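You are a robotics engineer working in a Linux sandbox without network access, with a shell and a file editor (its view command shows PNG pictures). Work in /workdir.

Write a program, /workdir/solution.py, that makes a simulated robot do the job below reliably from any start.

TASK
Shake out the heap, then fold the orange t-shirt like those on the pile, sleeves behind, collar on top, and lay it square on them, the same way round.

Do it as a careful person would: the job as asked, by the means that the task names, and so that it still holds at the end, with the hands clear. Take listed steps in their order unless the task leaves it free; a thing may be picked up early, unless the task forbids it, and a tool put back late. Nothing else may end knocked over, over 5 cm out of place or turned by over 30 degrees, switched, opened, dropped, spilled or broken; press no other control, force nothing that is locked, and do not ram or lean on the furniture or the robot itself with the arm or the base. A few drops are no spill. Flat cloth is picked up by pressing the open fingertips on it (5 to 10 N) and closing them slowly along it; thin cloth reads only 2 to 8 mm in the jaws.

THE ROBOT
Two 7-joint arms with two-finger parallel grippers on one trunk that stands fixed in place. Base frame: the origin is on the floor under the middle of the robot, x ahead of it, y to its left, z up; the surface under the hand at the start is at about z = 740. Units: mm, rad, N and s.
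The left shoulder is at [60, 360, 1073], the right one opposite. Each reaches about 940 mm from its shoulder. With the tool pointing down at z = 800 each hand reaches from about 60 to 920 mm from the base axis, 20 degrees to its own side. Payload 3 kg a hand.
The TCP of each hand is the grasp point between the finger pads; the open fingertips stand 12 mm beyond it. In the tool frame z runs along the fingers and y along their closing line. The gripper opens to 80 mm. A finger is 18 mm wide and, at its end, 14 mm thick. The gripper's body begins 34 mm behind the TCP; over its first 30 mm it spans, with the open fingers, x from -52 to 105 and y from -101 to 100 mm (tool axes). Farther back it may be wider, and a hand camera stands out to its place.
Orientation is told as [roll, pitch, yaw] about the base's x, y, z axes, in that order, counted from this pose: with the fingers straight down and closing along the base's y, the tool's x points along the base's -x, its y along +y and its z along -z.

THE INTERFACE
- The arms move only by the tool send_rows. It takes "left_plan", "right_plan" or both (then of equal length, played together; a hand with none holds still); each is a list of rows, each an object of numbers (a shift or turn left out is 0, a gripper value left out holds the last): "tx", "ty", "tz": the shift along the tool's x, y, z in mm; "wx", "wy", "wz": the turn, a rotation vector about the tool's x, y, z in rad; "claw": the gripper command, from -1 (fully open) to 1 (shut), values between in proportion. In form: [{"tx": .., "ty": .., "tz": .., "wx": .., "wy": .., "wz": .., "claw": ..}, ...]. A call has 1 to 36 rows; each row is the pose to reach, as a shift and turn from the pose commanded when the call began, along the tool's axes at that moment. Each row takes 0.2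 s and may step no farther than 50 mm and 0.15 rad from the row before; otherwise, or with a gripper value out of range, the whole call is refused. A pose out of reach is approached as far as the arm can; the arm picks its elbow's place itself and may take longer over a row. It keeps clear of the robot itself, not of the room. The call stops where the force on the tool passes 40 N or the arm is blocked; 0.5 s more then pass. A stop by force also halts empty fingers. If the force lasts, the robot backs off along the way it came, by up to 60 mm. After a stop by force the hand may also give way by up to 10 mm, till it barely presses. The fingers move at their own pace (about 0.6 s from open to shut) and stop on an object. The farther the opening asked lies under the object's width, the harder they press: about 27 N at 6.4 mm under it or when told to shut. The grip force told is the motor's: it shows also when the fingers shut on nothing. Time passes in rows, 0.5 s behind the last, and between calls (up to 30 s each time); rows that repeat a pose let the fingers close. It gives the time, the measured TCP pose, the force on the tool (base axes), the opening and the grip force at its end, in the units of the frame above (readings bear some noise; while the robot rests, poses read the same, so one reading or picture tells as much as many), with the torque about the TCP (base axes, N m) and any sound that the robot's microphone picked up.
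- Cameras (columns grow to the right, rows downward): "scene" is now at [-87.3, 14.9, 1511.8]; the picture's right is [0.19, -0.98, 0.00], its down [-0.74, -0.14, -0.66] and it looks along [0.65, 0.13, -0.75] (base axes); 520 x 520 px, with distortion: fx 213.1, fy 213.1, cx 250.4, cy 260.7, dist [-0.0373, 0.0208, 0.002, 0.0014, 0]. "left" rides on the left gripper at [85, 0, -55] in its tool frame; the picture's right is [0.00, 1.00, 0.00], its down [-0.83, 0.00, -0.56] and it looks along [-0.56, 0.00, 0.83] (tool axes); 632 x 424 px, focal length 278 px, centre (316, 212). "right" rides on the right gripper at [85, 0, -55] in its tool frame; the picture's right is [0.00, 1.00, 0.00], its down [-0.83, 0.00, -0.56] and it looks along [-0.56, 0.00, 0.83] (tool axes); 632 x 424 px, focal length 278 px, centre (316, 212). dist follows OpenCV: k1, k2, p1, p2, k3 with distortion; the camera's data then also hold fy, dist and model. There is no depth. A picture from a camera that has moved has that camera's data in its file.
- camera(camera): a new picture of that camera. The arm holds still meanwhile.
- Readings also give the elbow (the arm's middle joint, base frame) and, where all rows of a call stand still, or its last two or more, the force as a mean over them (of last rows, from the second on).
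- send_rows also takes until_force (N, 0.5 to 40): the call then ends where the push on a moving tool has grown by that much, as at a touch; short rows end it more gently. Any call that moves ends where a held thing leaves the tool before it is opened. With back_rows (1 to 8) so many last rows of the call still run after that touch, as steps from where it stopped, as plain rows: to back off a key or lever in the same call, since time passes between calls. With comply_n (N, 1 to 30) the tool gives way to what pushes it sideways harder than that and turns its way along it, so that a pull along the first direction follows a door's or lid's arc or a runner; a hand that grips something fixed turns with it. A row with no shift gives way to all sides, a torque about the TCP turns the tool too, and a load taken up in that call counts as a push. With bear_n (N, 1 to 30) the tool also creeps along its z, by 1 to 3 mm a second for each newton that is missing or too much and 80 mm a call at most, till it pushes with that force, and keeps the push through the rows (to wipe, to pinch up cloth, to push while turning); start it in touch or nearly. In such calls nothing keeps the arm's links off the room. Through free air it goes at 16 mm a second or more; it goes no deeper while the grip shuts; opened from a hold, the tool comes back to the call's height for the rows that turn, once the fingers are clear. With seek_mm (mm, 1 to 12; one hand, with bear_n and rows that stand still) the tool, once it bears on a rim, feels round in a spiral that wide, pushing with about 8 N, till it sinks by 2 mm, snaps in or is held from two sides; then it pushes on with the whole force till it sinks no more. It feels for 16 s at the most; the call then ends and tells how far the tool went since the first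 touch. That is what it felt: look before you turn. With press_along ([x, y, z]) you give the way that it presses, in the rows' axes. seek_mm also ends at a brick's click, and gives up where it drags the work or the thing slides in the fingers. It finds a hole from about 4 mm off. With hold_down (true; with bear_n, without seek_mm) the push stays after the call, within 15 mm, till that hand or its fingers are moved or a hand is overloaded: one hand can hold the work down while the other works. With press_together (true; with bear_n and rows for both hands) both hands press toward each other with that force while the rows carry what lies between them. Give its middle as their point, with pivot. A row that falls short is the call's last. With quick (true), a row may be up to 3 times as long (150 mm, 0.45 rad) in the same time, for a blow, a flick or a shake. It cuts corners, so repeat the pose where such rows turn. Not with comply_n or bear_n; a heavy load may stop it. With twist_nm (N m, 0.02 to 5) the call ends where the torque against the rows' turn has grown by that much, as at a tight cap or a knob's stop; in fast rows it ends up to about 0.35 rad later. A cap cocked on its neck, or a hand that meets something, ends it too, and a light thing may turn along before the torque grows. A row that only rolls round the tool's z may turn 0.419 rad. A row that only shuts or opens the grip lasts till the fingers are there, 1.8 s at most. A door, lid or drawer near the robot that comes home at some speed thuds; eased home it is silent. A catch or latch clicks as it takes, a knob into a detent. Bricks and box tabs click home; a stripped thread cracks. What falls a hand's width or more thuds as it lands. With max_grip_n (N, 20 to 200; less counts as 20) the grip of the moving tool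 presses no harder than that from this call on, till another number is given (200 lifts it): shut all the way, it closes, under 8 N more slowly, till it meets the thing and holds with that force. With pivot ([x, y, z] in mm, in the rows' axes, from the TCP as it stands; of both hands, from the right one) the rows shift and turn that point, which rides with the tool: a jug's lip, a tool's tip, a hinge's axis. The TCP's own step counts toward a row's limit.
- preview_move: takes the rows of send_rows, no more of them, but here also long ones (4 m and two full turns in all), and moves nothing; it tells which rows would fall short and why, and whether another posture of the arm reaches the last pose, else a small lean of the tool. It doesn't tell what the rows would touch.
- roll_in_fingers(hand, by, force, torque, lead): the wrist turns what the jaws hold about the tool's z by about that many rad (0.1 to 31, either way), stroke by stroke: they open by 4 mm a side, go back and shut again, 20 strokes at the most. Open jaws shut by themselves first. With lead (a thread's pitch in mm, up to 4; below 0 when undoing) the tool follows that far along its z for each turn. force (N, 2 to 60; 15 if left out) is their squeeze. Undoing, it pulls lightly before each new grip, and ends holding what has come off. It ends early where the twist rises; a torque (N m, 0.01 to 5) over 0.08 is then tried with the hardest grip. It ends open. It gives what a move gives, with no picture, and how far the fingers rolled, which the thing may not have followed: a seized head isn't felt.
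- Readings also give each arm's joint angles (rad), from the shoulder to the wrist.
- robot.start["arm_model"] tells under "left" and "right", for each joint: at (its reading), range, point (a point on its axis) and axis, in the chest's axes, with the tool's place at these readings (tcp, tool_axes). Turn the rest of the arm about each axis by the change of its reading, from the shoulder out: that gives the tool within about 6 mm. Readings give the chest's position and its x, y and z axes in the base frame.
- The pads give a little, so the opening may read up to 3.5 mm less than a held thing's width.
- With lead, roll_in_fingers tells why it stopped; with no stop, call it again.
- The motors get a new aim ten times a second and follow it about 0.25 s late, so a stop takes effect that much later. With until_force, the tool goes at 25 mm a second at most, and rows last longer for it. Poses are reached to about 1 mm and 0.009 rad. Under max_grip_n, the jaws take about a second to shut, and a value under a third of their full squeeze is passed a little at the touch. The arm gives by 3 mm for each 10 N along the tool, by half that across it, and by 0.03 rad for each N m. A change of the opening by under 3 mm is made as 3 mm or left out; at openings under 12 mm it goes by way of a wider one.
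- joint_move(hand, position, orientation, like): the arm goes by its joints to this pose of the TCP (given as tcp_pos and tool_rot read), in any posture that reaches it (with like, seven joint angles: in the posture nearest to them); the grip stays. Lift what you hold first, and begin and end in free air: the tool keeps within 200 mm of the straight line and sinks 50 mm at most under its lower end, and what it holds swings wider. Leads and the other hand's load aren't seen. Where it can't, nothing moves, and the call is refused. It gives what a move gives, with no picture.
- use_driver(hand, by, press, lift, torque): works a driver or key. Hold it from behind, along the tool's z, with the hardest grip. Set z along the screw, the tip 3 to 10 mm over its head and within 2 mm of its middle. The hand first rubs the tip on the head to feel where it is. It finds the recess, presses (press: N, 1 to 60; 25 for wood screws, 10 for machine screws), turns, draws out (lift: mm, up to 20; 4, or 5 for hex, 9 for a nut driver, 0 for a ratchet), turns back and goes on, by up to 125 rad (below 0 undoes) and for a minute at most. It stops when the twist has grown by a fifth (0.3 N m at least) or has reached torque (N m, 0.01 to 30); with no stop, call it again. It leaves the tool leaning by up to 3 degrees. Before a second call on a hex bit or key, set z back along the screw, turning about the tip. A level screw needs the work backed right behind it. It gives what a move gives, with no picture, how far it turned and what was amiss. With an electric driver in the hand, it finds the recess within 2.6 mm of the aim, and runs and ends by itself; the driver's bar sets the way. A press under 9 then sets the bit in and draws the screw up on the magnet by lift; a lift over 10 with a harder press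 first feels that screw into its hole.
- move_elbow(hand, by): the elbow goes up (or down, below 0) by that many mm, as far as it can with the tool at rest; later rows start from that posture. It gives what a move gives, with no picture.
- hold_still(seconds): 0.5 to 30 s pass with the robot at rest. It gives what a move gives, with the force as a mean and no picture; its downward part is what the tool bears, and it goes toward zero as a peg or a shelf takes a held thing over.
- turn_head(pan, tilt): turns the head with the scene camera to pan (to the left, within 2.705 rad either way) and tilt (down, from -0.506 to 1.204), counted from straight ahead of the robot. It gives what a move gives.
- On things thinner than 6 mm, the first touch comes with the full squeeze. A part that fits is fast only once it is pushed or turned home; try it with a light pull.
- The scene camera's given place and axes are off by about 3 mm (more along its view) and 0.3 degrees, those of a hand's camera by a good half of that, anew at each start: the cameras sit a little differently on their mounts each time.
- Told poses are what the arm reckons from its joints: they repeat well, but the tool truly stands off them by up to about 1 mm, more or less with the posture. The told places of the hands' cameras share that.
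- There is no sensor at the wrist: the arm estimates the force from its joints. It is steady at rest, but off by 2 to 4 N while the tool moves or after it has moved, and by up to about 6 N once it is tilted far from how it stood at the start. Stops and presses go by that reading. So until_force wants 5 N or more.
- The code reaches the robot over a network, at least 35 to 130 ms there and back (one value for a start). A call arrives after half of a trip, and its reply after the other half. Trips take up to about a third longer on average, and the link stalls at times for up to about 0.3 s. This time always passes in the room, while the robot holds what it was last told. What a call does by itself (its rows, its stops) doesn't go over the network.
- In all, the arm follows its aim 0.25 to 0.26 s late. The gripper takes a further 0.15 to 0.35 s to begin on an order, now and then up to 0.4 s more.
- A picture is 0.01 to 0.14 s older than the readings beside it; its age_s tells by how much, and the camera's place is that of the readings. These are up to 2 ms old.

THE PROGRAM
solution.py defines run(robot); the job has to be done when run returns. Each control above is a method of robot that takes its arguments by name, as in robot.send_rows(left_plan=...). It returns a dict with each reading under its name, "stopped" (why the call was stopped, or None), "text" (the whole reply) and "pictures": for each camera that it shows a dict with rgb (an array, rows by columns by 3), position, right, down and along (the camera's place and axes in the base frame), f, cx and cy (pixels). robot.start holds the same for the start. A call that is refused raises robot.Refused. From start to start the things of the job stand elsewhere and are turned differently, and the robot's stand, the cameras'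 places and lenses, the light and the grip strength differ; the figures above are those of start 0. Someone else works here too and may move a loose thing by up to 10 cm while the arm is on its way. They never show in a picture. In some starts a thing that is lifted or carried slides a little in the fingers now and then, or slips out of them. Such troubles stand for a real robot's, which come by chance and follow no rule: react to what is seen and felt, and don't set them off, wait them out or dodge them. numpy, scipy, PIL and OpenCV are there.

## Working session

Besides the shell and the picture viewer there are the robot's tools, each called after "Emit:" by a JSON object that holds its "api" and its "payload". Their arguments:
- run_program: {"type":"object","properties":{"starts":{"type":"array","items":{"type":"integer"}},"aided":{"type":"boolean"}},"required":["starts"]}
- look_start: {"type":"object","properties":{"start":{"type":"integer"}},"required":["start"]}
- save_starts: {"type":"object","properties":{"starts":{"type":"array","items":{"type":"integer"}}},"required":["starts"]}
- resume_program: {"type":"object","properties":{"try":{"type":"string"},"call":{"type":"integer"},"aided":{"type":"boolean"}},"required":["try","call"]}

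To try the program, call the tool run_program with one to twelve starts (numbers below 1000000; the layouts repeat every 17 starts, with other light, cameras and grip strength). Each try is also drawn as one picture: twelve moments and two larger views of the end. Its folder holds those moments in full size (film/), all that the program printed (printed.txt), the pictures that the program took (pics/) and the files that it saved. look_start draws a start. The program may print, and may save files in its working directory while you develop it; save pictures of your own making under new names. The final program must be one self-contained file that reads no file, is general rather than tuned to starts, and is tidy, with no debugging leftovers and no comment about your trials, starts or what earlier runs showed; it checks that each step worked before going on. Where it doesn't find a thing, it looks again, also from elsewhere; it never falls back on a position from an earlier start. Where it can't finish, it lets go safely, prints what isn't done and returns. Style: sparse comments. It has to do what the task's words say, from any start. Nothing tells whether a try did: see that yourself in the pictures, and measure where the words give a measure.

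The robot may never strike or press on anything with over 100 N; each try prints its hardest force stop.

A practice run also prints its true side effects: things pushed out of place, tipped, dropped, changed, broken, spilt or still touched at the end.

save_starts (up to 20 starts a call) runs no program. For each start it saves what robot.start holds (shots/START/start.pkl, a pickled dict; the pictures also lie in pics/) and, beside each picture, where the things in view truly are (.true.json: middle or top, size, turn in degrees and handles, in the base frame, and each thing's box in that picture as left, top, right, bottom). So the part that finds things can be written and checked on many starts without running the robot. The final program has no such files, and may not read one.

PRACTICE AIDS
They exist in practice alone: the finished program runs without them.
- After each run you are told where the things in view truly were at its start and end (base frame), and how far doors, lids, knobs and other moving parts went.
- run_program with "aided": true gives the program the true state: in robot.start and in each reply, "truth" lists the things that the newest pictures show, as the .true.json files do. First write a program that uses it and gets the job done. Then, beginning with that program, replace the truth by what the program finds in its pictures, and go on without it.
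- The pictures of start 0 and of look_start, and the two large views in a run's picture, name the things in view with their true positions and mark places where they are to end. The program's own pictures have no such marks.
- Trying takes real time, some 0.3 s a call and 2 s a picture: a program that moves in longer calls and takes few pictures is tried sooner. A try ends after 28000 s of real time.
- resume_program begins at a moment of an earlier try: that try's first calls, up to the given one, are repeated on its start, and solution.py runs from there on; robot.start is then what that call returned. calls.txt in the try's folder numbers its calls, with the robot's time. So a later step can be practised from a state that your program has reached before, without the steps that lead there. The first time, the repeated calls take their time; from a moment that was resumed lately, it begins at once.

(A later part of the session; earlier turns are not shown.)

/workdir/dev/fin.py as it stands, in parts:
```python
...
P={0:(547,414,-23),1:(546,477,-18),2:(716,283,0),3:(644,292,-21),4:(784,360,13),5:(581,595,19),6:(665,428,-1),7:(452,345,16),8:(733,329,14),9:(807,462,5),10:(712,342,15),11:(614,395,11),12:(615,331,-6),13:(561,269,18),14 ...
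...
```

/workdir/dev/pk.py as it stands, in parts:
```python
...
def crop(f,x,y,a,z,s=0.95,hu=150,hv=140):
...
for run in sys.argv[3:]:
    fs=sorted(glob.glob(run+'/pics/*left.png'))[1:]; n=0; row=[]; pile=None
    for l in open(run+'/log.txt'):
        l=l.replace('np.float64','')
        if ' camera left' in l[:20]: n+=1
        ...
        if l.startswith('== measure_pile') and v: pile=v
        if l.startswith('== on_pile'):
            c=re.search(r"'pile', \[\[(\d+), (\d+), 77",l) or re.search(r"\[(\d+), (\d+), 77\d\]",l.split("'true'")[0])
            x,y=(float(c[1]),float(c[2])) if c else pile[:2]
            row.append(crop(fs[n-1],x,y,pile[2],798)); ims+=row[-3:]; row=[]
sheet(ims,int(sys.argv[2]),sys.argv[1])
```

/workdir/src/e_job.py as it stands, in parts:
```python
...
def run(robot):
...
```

Emit:
{"api": "run_program", "payload": {"starts": [171,172,174,176,177,178,180,182,183,184,185,186], "aided": true}}

```text
start 171: the program ran to its end; ended at 248 s after 136 calls; force stops 0; side effects: none; picture: runs/042_start171/film.png
truly, at the start (base frame, mm): orange t-shirt middle [482.0, 195.0, 772.0], its own corners (two of the hem, then the upper outer ends) [[403.0, 201.0, 741.0], [476.0, 199.0, 741.0], [518.0, 90.0, 741.0], [439.0, 279.0, 741.0]], the middle of its top edge [562.0, 161.0, 745.0], 21% lying open; folded orange t-shirt middle [546.0, 477.0, 771.0], turned -108.0 degrees; folded orange t-shirt middle [542.0, 471.0, 750.0], turned -111.0 degrees; honey jar middle [311.0, -245.0, 777.0], turned 0.0 degrees; jam jar middle [311.0, -321.0, 777.0], turned 0.0 degrees
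truly, at the end (base frame, mm): orange t-shirt middle [458.0, 167.0, 757.0], its own corners (two of the hem, then the upper outer ends) [[529.0, 207.0, 746.0], [509.0, 107.0, 742.0], [463.0, 133.0, 767.0], [494.0, 193.0, 755.0]], the middle of its top edge [556.0, 95.0, 744.0], 27% lying open; jam jar middle [311.0, -321.0, 777.0], turned 0.0 degrees; pillar candle middle [311.0, -397.0, 781.0], turned 0.0 degrees; honey jar middle [311.0, -245.0, 777.0], turned 0.0 degrees; gift crate middle [510.0, -435.0, 763.0], turned -90.0 degrees; tea tin middle [311.0, -473.0, 780.0], turned 0.0 degrees; cinnamon tin middle [311.0, -549.0, 782.0], turned 0.0 degrees
setback the folded shirt is not of the pile's size

start 172: the program ran to its end; ended at 400 s after 235 calls; force stops 0; side effects: tee is still touched; picture: runs/042_start172/film.png
truly, at the start (base frame, mm): orange t-shirt middle [673.0, 88.0, 772.0], its own corners (two of the hem, then the upper outer ends) [[595.0, 75.0, 741.0], [666.0, 91.0, 741.0], [733.0, -4.0, 741.0], [610.0, 159.0, 741.0]], the middle of its top edge [759.0, 75.0, 745.0], 20% lying open; honey jar middle [511.0, -345.0, 777.0], turned 0.0 degrees; folded orange t-shirt middle [716.0, 283.0, 771.0], turned -90.0 degrees; folded orange t-shirt middle [715.0, 273.0, 750.0], turned -93.0 degrees; jam jar middle [511.0, -421.0, 777.0], turned 0.0 degrees; pillar candle middle [511.0, -497.0, 781.0], turned 0.0 degrees; gift crate middle [710.0, -535.0, 763.0], turned -90.0 degrees; tea tin middle [511.0, -573.0, 780.0], turned 0.0 degrees
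truly, at the end (base frame, mm): orange t-shirt middle [570.0, -34.0, 752.0], its own corners (two of the hem, then the upper outer ends) [[575.0, 192.0, 744.0], [648.0, 26.0, 756.0], [623.0, -178.0, 741.0], [723.0, -12.0, 752.0]], the middle of its top edge [536.0, -178.0, 758.0], 42% lying open; honey jar middle [511.0, -345.0, 777.0], turned 0.0 degrees; folded orange t-shirt middle [715.0, 273.0, 750.0], turned -93.0 degrees; folded orange t-shirt middle [716.0, 283.0, 771.0], turned -90.0 degrees; jam jar middle [511.0, -421.0, 777.0], turned 0.0 degrees; pillar candle middle [511.0, -497.0, 781.0], turned 0.0 degrees; gift crate middle [710.0, -535.0, 763.0], turned -90.0 degrees; tea tin middle [511.0, -573.0, 780.0], turned 0.0 degrees
trying again: no cloth in the left hand
dev: time is up

start 174: the program ran to its end; ended at 298 s after 167 calls; force stops 0; side effects: none; picture: runs/042_start174/film.png
truly, at the start (base frame, mm): orange t-shirt middle [702.0, 153.0, 772.0], its own corners (two of the hem, then the upper outer ends) [[624.0, 138.0, 741.0], [695.0, 155.0, 741.0], [764.0, 61.0, 741.0], [637.0, 222.0, 741.0]], the middle of its top edge [788.0, 141.0, 745.0], 21% lying open; honey jar middle [561.0, -295.0, 777.0], turned 0.0 degrees; folded orange t-shirt middle [784.0, 360.0, 771.0], turned -77.0 degrees; jam jar middle [561.0, -371.0, 777.0], turned 0.0 degrees; folded orange t-shirt middle [786.0, 358.0, 750.0], turned -80.0 degrees; pillar candle middle [561.0, -447.0, 781.0], turned 0.0 degrees
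truly, at the end (base frame, mm): orange t-shirt middle [789.0, 294.0, 781.0], its own corners (two of the hem, then the upper outer ends) [[873.0, 259.0, 762.0], [836.0, 162.0, 745.0], [835.0, 161.0, 762.0], [824.0, 359.0, 783.0]], the middle of its top edge [876.0, 375.0, 783.0], 34% lying open; folded orange t-shirt middle [784.0, 360.0, 771.0], turned -77.0 degrees; folded orange t-shirt middle [786.0, 358.0, 750.0], turned -80.0 degrees; jam jar middle [561.0, -371.0, 777.0], turned 0.0 degrees; honey jar middle [561.0, -295.0, 777.0], turned 0.0 degrees; pillar candle middle [561.0, -447.0, 781.0], turned 0.0 degrees; tea tin middle [561.0, -523.0, 780.0], turned 0.0 degrees; cinnamon tin middle [561.0, -599.0, 782.0], turned 0.0 degrees
setback the front of the folded shirt does not show

start 176: the program ran to its end; ended at 286 s after 165 calls; force stops 1, the hardest at 40 N; side effects: none; picture: runs/042_start176/film.png
truly, at the start (base frame, mm): orange t-shirt middle [690.0, 148.0, 772.0], its own corners (two of the hem, then the upper outer ends) [[611.0, 147.0, 741.0], [684.0, 152.0, 741.0], [735.0, 47.0, 741.0], [639.0, 228.0, 741.0]], the middle of its top edge [773.0, 122.0, 745.0], 20% lying open; honey jar middle [561.0, -295.0, 777.0], turned 0.0 degrees; folded orange t-shirt middle [665.0, 428.0, 771.0], turned -91.0 degrees; folded orange t-shirt middle [664.0, 418.0, 750.0], turned -94.0 degrees; jam jar middle [561.0, -371.0, 777.0], turned 0.0 degrees; pillar candle middle [561.0, -447.0, 781.0], turned 0.0 degrees
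truly, at the end (base frame, mm): orange t-shirt middle [662.0, 437.0, 794.0], its own corners (two of the hem, then the upper outer ends) [[748.0, 511.0, 786.0], [754.0, 361.0, 787.0], [713.0, 377.0, 800.0], [691.0, 465.0, 789.0]], the middle of its top edge [775.0, 436.0, 783.0], 27% lying open; folded orange t-shirt middle [665.0, 428.0, 771.0], turned -91.0 degrees; folded orange t-shirt middle [664.0, 418.0, 750.0], turned -94.0 degrees; jam jar middle [561.0, -371.0, 777.0], turned 0.0 degrees; honey jar middle [561.0, -295.0, 777.0], turned 0.0 degrees; pillar candle middle [561.0, -447.0, 781.0], turned 0.0 degrees; tea tin middle [561.0, -523.0, 780.0], turned 0.0 degrees; cinnamon tin middle [561.0, -599.0, 782.0], turned 0.0 degrees
setback the shirt is crumpled

start 177: the program ran to its end; ended at 296 s after 166 calls; force stops 0; side effects: none; picture: runs/042_start177/film.png
truly, at the start (base frame, mm): orange t-shirt middle [475.0, 85.0, 772.0], its own corners (two of the hem, then the upper outer ends) [[397.0, 98.0, 741.0], [469.0, 90.0, 741.0], [502.0, -22.0, 741.0], [438.0, 172.0, 741.0]], the middle of its top edge [552.0, 45.0, 745.0], 20% lying open; folded orange t-shirt middle [452.0, 345.0, 771.0], turned -74.0 degrees; folded orange t-shirt middle [454.0, 341.0, 750.0], turned -76.0 degrees
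truly, at the end (base frame, mm): orange t-shirt middle [444.0, 348.0, 793.0], its own corners (two of the hem, then the upper outer ends) [[499.0, 433.0, 783.0], [549.0, 297.0, 787.0], [478.0, 298.0, 793.0], [443.0, 396.0, 800.0]], the middle of its top edge [558.0, 389.0, 783.0], 30% lying open; folded orange t-shirt middle [452.0, 345.0, 771.0], turned -74.0 degrees; folded orange t-shirt middle [454.0, 341.0, 750.0], turned -76.0 degrees; honey jar middle [311.0, -345.0, 777.0], turned 0.0 degrees; jam jar middle [311.0, -421.0, 777.0], turned 0.0 degrees; pillar candle middle [311.0, -497.0, 781.0], turned 0.0 degrees; gift crate middle [510.0, -535.0, 763.0], turned -90.0 degrees; tea tin middle [311.0, -573.0, 780.0], turned 0.0 degrees; cinnamon tin middle [311.0, -649.0, 782.0], turned 0.0 degrees
setback the shirt does not lie square on the pile

start 178: the program ran to its end; ended at 316 s after 184 calls; force stops 0; side effects: none; picture: runs/042_start178/film.png
truly, at the start (base frame, mm): orange t-shirt middle [618.0, 128.0, 772.0], its own corners (two of the hem, then the upper outer ends) [[547.0, 92.0, 741.0], [610.0, 128.0, 741.0], [703.0, 57.0, 741.0], [537.0, 176.0, 741.0]], the middle of its top edge [704.0, 141.0, 745.0], 20% lying open; folded orange t-shirt middle [733.0, 329.0, 771.0], turned -76.0 degrees; honey jar middle [511.0, -295.0, 777.0], turned 0.0 degrees; folded orange t-shirt middle [735.0, 327.0, 750.0], turned -78.0 degrees; jam jar middle [511.0, -371.0, 777.0], turned 0.0 degrees; pillar candle middle [511.0, -447.0, 781.0], turned 0.0 degrees
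truly, at the end (base frame, mm): orange t-shirt middle [725.0, 338.0, 794.0], its own corners (two of the hem, then the upper outer ends) [[780.0, 428.0, 783.0], [838.0, 291.0, 792.0], [776.0, 289.0, 797.0], [727.0, 376.0, 790.0]], the middle of its top edge [838.0, 359.0, 783.0], 28% lying open; folded orange t-shirt middle [733.0, 329.0, 771.0], turned -76.0 degrees; folded orange t-shirt middle [735.0, 327.0, 750.0], turned -78.0 degrees; jam jar middle [511.0, -371.0, 777.0], turned 0.0 degrees; honey jar middle [511.0, -295.0, 777.0], turned 0.0 degrees; pillar candle middle [511.0, -447.0, 781.0], turned 0.0 degrees; tea tin middle [511.0, -523.0, 780.0], turned 0.0 degrees; cinnamon tin middle [511.0, -599.0, 782.0], turned 0.0 degrees; gift crate middle [710.0, -485.0, 763.0], turned -90.0 degrees
trying again: no cloth in the left hand
done

start 180: the program ran to its end; ended at 292 s after 169 calls; force stops 0; side effects: none; picture: runs/042_start180/film.png
truly, at the start (base frame, mm): orange t-shirt middle [657.0, 37.0, 772.0], its own corners (two of the hem, then the upper outer ends) [[578.0, 48.0, 741.0], [651.0, 42.0, 741.0], [687.0, -69.0, 741.0], [617.0, 123.0, 741.0]], the middle of its top edge [735.0, 0.0, 745.0], 21% lying open; folded orange t-shirt middle [712.0, 342.0, 771.0], turned -75.0 degrees; folded orange t-shirt middle [714.0, 340.0, 750.0], turned -78.0 degrees; honey jar middle [461.0, -345.0, 777.0], turned 0.0 degrees; jam jar middle [461.0, -421.0, 777.0], turned 0.0 degrees
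truly, at the end (base frame, mm): orange t-shirt middle [703.0, 353.0, 793.0], its own corners (two of the hem, then the upper outer ends) [[772.0, 438.0, 785.0], [806.0, 290.0, 789.0], [744.0, 309.0, 795.0], [725.0, 418.0, 797.0]], the middle of its top edge [813.0, 374.0, 783.0], 28% lying open; folded orange t-shirt middle [712.0, 342.0, 771.0], turned -75.0 degrees; honey jar middle [461.0, -345.0, 777.0], turned 0.0 degrees; folded orange t-shirt middle [714.0, 340.0, 750.0], turned -78.0 degrees; jam jar middle [461.0, -421.0, 777.0], turned 0.0 degrees; pillar candle middle [461.0, -497.0, 781.0], turned 0.0 degrees; tea tin middle [461.0, -573.0, 780.0], turned 0.0 degrees; cinnamon tin middle [461.0, -649.0, 782.0], turned 0.0 degrees; gift crate middle [660.0, -535.0, 763.0], turned -90.0 degrees
done

start 182: the program ran to its end; ended at 281 s after 164 calls; force stops 0; side effects: none; picture: runs/042_start182/film.png
truly, at the start (base frame, mm): orange t-shirt middle [626.0, 102.0, 772.0], its own corners (two of the hem, then the upper outer ends) [[549.0, 119.0, 741.0], [621.0, 107.0, 741.0], [647.0, -6.0, 741.0], [594.0, 191.0, 741.0]], the middle of its top edge [701.0, 58.0, 745.0], 20% lying open; folded orange t-shirt middle [615.0, 331.0, 771.0], turned -96.0 degrees; honey jar middle [411.0, -295.0, 777.0], turned 0.0 degrees; folded orange t-shirt middle [612.0, 318.0, 750.0], turned -99.0 degrees; jam jar middle [411.0, -371.0, 777.0], turned 0.0 degrees; gift crate middle [610.0, -485.0, 763.0], turned -90.0 degrees; pillar candle middle [411.0, -447.0, 781.0], turned 0.0 degrees
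truly, at the end (base frame, mm): orange t-shirt middle [610.0, 340.0, 794.0], its own corners (two of the hem, then the upper outer ends) [[698.0, 392.0, 786.0], [679.0, 284.0, 791.0], [620.0, 292.0, 798.0], [624.0, 395.0, 793.0]], the middle of its top edge [728.0, 323.0, 783.0], 27% lying open; folded orange t-shirt middle [615.0, 332.0, 771.0], turned -96.0 degrees; jam jar middle [411.0, -371.0, 777.0], turned 0.0 degrees; honey jar middle [411.0, -295.0, 777.0], turned 0.0 degrees; folded orange t-shirt middle [612.0, 318.0, 750.0], turned -99.0 degrees; pillar candle middle [411.0, -447.0, 781.0], turned 0.0 degrees; tea tin middle [411.0, -523.0, 780.0], turned 0.0 degrees; gift crate middle [610.0, -485.0, 763.0], turned -90.0 degrees; cinnamon tin middle [411.0, -599.0, 782.0], turned 0.0 degrees
done

start 183: the program ran to its end; ended at 271 s after 163 calls; force stops 1, the hardest at 40 N; side effects: none; picture: runs/042_start183/film.png
truly, at the start (base frame, mm): orange t-shirt middle [636.0, 65.0, 772.0], its own corners (two of the hem, then the upper outer ends) [[557.0, 59.0, 741.0], [629.0, 69.0, 741.0], [688.0, -32.0, 741.0], [579.0, 141.0, 741.0]], the middle of its top edge [720.0, 45.0, 745.0], 21% lying open; folded orange t-shirt middle [561.0, 269.0, 771.0], turned -72.0 degrees; honey jar middle [411.0, -345.0, 777.0], turned 0.0 degrees; folded orange t-shirt middle [563.0, 265.0, 750.0], turned -75.0 degrees; jam jar middle [411.0, -421.0, 777.0], turned 0.0 degrees; pillar candle middle [411.0, -497.0, 781.0], turned 0.0 degrees
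truly, at the end (base frame, mm): orange t-shirt middle [547.0, 277.0, 793.0], its own corners (two of the hem, then the upper outer ends) [[599.0, 371.0, 791.0], [652.0, 274.0, 786.0], [571.0, 245.0, 794.0], [535.0, 327.0, 792.0]], the middle of its top edge [661.0, 310.0, 783.0], 28% lying open; folded orange t-shirt middle [561.0, 269.0, 771.0], turned -72.0 degrees; honey jar middle [411.0, -345.0, 777.0], turned 0.0 degrees; folded orange t-shirt middle [563.0, 265.0, 750.0], turned -75.0 degrees; jam jar middle [411.0, -421.0, 777.0], turned 0.0 degrees; pillar candle middle [411.0, -497.0, 781.0], turned 0.0 degrees; tea tin middle [411.0, -573.0, 780.0], turned 0.0 degrees; gift crate middle [610.0, -535.0, 763.0], turned -90.0 degrees; cinnamon tin middle [411.0, -649.0, 782.0], turned 0.0 degrees
done

start 184: the program ran to its end; ended at 404 s after 200 calls; force stops 0; side effects: none; picture: runs/042_start184/film.png
truly, at the start (base frame, mm): orange t-shirt middle [635.0, 208.0, 772.0], its own corners (two of the hem, then the upper outer ends) [[558.0, 226.0, 741.0], [630.0, 213.0, 741.0], [656.0, 100.0, 741.0], [604.0, 297.0, 741.0]], the middle of its top edge [710.0, 163.0, 745.0], 21% lying open; honey jar middle [461.0, -245.0, 777.0], turned 0.0 degrees; jam jar middle [461.0, -321.0, 777.0], turned 0.0 degrees; folded orange t-shirt middle [669.0, 507.0, 771.0], turned -90.0 degrees; pillar candle middle [461.0, -397.0, 781.0], turned 0.0 degrees; folded orange t-shirt middle [668.0, 498.0, 750.0], turned -92.0 degrees; gift crate middle [660.0, -435.0, 763.0], turned -90.0 degrees
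truly, at the end (base frame, mm): orange t-shirt middle [567.0, 66.0, 746.0], its own corners (two of the hem, then the upper outer ends) [[790.0, 132.0, 758.0], [783.0, -54.0, 745.0], [426.0, -71.0, 742.0], [475.0, 146.0, 754.0]], the middle of its top edge [377.0, 93.0, 729.0], 70% lying open; honey jar middle [461.0, -245.0, 777.0], turned 0.0 degrees; jam jar middle [461.0, -321.0, 777.0], turned 0.0 degrees; pillar candle middle [461.0, -397.0, 781.0], turned 0.0 degrees; leaflet middle [984.0, -385.0, 873.0], turned -90.0 degrees; tea tin middle [461.0, -473.0, 780.0], turned 0.0 degrees; gift crate middle [660.0, -435.0, 763.0], turned -90.0 degrees
dev: time is up

start 185: the program ran to its end; ended at 296 s after 167 calls; force stops 0; side effects: none; picture: runs/042_start185/film.png
truly, at the start (base frame, mm): orange t-shirt middle [709.0, 128.0, 772.0], its own corners (two of the hem, then the upper outer ends) [[632.0, 108.0, 741.0], [702.0, 130.0, 741.0], [776.0, 40.0, 741.0], [641.0, 193.0, 741.0]], the middle of its top edge [796.0, 121.0, 745.0], 20% lying open; honey jar middle [561.0, -295.0, 777.0], turned 0.0 degrees; jam jar middle [561.0, -371.0, 777.0], turned 0.0 degrees; folded orange t-shirt middle [804.0, 327.0, 771.0], turned -107.0 degrees; folded orange t-shirt middle [799.0, 320.0, 750.0], turned -109.0 degrees; pillar candle middle [561.0, -447.0, 781.0], turned 0.0 degrees
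truly, at the end (base frame, mm): orange t-shirt middle [803.0, 341.0, 794.0], its own corners (two of the hem, then the upper outer ends) [[908.0, 393.0, 786.0], [877.0, 275.0, 793.0], [828.0, 305.0, 795.0], [829.0, 384.0, 791.0]], the middle of its top edge [912.0, 307.0, 783.0], 28% lying open; folded orange t-shirt middle [804.0, 328.0, 771.0], turned -107.0 degrees; folded orange t-shirt middle [799.0, 320.0, 750.0], turned -109.0 degrees; jam jar middle [561.0, -371.0, 777.0], turned 0.0 degrees; honey jar middle [561.0, -295.0, 777.0], turned 0.0 degrees; pillar candle middle [561.0, -447.0, 781.0], turned 0.0 degrees; tea tin middle [561.0, -523.0, 780.0], turned 0.0 degrees; cinnamon tin middle [561.0, -599.0, 782.0], turned 0.0 degrees
done

start 186: the program ran to its end; ended at 292 s after 164 calls; force stops 0; side effects: none; picture: runs/042_start186/film.png
truly, at the start (base frame, mm): orange t-shirt middle [530.0, 96.0, 772.0], its own corners (two of the hem, then the upper outer ends) [[454.0, 119.0, 741.0], [525.0, 101.0, 741.0], [542.0, -14.0, 741.0], [506.0, 187.0, 741.0]], the middle of its top edge [601.0, 45.0, 745.0], 21% lying open; folded orange t-shirt middle [649.0, 344.0, 771.0], turned -122.0 degrees; folded orange t-shirt middle [642.0, 342.0, 750.0], turned -125.0 degrees; honey jar middle [411.0, -345.0, 777.0], turned 0.0 degrees; jam jar middle [411.0, -421.0, 777.0], turned 0.0 degrees
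truly, at the end (base frame, mm): orange t-shirt middle [656.0, 354.0, 794.0], its own corners (two of the hem, then the upper outer ends) [[763.0, 359.0, 787.0], [712.0, 253.0, 786.0], [648.0, 296.0, 795.0], [674.0, 404.0, 792.0]], the middle of its top edge [762.0, 306.0, 783.0], 27% lying open; folded orange t-shirt middle [650.0, 344.0, 771.0], turned -122.0 degrees; honey jar middle [411.0, -345.0, 777.0], turned 0.0 degrees; folded orange t-shirt middle [642.0, 342.0, 750.0], turned -125.0 degrees; jam jar middle [411.0, -421.0, 777.0], turned 0.0 degrees; pillar candle middle [411.0, -497.0, 781.0], turned 0.0 degrees; tea tin middle [411.0, -573.0, 780.0], turned 0.0 degrees; gift crate middle [610.0, -535.0, 763.0], turned -90.0 degrees; cinnamon tin middle [411.0, -649.0, 782.0], turned 0.0 degrees; tea towel middle [1029.0, 356.0, 761.0], its own corners [[891.0, 341.0, 741.0], [985.0, 305.0, 741.0], [1144.0, 435.0, 742.0], [1061.0, 303.0, 763.0]], 19% lying open
done
```

```bash
cd /workdir; grep -H "== on_pile\|== folded\|== print_on" runs/042_*/log.txt | sed -e 's/np.float64//g' -e 's/runs.042_start//' -e 's/.log.txt//' | cut -c1-330; python3 - <<'E'
s=open('dev/pk.py').read()
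s=s.replace("""        if l.startswith('== on_pile'):
            c=re.search(r"'pile', \\[\\[(\\d+), (\\d+), 77",l) or re.search(r"\\[(\\d+), (\\d+), 77\\d\\]",l.split("'true'")[0])
            x,y=(float(c[1]),float(c[2])) if c else pile[:2]
            row.append(crop(fs[n-1],x,y,pile[2],798)); ims+=row[-3:]; row=[]
""","""        if l.startswith('>> press'): pressed=True
        if ' camera left' in l[:20] and pressed:
            x,y,a=fin.P[int(run.rstrip('/').split('start')[-1])%17]
            row.append(crop(fs[n-1],x,y,np.radians(a),798)); ims+=row[-3:]; row=[]; pressed=False
    if row: ims+=(row+[row[0]*0]*3)[:3]
""").replace("pile=None\n","pile=None; pressed=False\n")
open('dev/pk.py','w').write(s)
E
python3 dev/pk.py v/pk42.png 6 runs/042_start{171,174,176,177,178,180,182,183,185,186}
```

```text
171:== folded (([456, 101], (-3.133)), [175, 229])
174:== folded (([535, 5], (-3.114)), [183, 228])
174:== folded (([755, -46], (0.163)), [183, 231])
174:== print_on (([747, -58], -2.899), 1393)
176:== folded (([511, 61], (3.051)), [183, 227])
176:== folded (([648, 112], (0.027)), [180, 209])
176:== print_on (([627, 107], -2.917), 1482)
176:== print_on (([651, 438], -3.138), 1140)
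177:== folded (([406, -92], (3.12)), [182, 220])
177:== folded (([536, 35], (0.093)), [177, 217])
177:== print_on (([520, 29], -3.077), 1312)
177:== print_on (([434, 346], -2.776), 1195)
177:== on_pile ('offset, overhang', [6, 22], 'pile', [[452, 345, 771], [454, 341, 750]], 'true', [[[74, 69, 783], [80, -76, 787], [12, -53, 793], [9, 51, 800], [116, 9, 783], [-5, 5, 793], 814.0]])
178:== folded (([481, 13], (-3.118)), [186, 225])
178:== folded (([738, -49], (0.136)), [183, 211])
178:== print_on (([725, -61], -2.933), 1283)
178:== print_on (([717, 327], -2.758), 1203)
178:== on_pile ('offset, overhang', [2, 11], 'pile', [[733, 329, 771], [735, 327, 750]], 'true', [[[71, 79, 783], [92, -69, 792], [31, -54, 797], [7, 42, 790], [109, -3, 783], [-5, 6, 794], 814.0]])
180:== folded (([484, -3], (-3.138)), [184, 227])
180:== folded (([732, -47], (0.103)), [179, 214])
180:== print_on (([719, -51], -3.094), 1346)
180:== print_on (([690, 346], -2.868), 1264)
180:== on_pile ('offset, overhang', [7, 8], 'pile', [[712, 342, 771], [714, 340, 750]], 'true', [[[89, 76, 785], [82, -76, 789], [27, -41, 795], [38, 69, 797], [111, 4, 783], [0, 12, 793], 814.0]])
182:== folded (([502, -27], (3.116)), [171, 213])
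182:== folded (([570, 24], (-0.022)), [170, 207])
182:== print_on (([550, 22], 3.063), 1273)
182:== print_on (([600, 337], 3.069), 1210)
182:== on_pile ('offset, overhang', [4, 11], 'pile', [[615, 332, 771], [612, 318, 750]], 'true', [[[77, 67, 786], [69, -42, 791], [10, -40, 798], [3, 63, 793], [114, 2, 783], [-5, 7, 794], 814.0]])
183:== folded (([483, -81], (3.132)), [171, 216])
183:== folded (([647, -42], (0.055)), [169, 212])
183:== print_on (([625, -52], -3.091), 1219)
183:== print_on (([539, 264], -2.772), 1214)
183:== on_pile ('offset, overhang', [4, 7], 'pile', [[561, 269, 771], [563, 265, 750]], 'true', [[[70, 81, 791], [88, -28, 786], [2, -28, 794], [-5, 61, 792], [108, 3, 783], [-10, 10, 793], 812.0]])
185:== folded (([509, 16], (3.076)), [176, 229])
185:== folded (([701, 26], (-0.28)), [176, 208])
185:== print_on (([686, 24], 2.82), 1226)
185:== print_on (([796, 335], 2.963), 1205)
185:== on_pile ('offset, overhang', [7, 14], 'pile', [[804, 328, 771], [799, 320, 750]], 'true', [[[80, 94, 786], [85, -28, 793], [29, -14, 795], [7, 62, 791], [109, 13, 783], [-5, 14, 794], 820.0]])
186:== folded (([487, -23], (-3.136)), [176, 212])
186:== folded (([502, 58], (-0.278)), [171, 214])
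186:== print_on (([480, 63], 2.889), 1211)
186:== print_on (([645, 358], 2.772), 1238)
186:== on_pile ('offset, overhang', [9, 16], 'pile', [[650, 344, 771], [642, 342, 750]], 'true', [[[87, 70, 787], [100, -47, 786], [23, -44, 795], [-12, 62, 792], [114, 25, 783], [-1, 10, 794], 815.0]])
```

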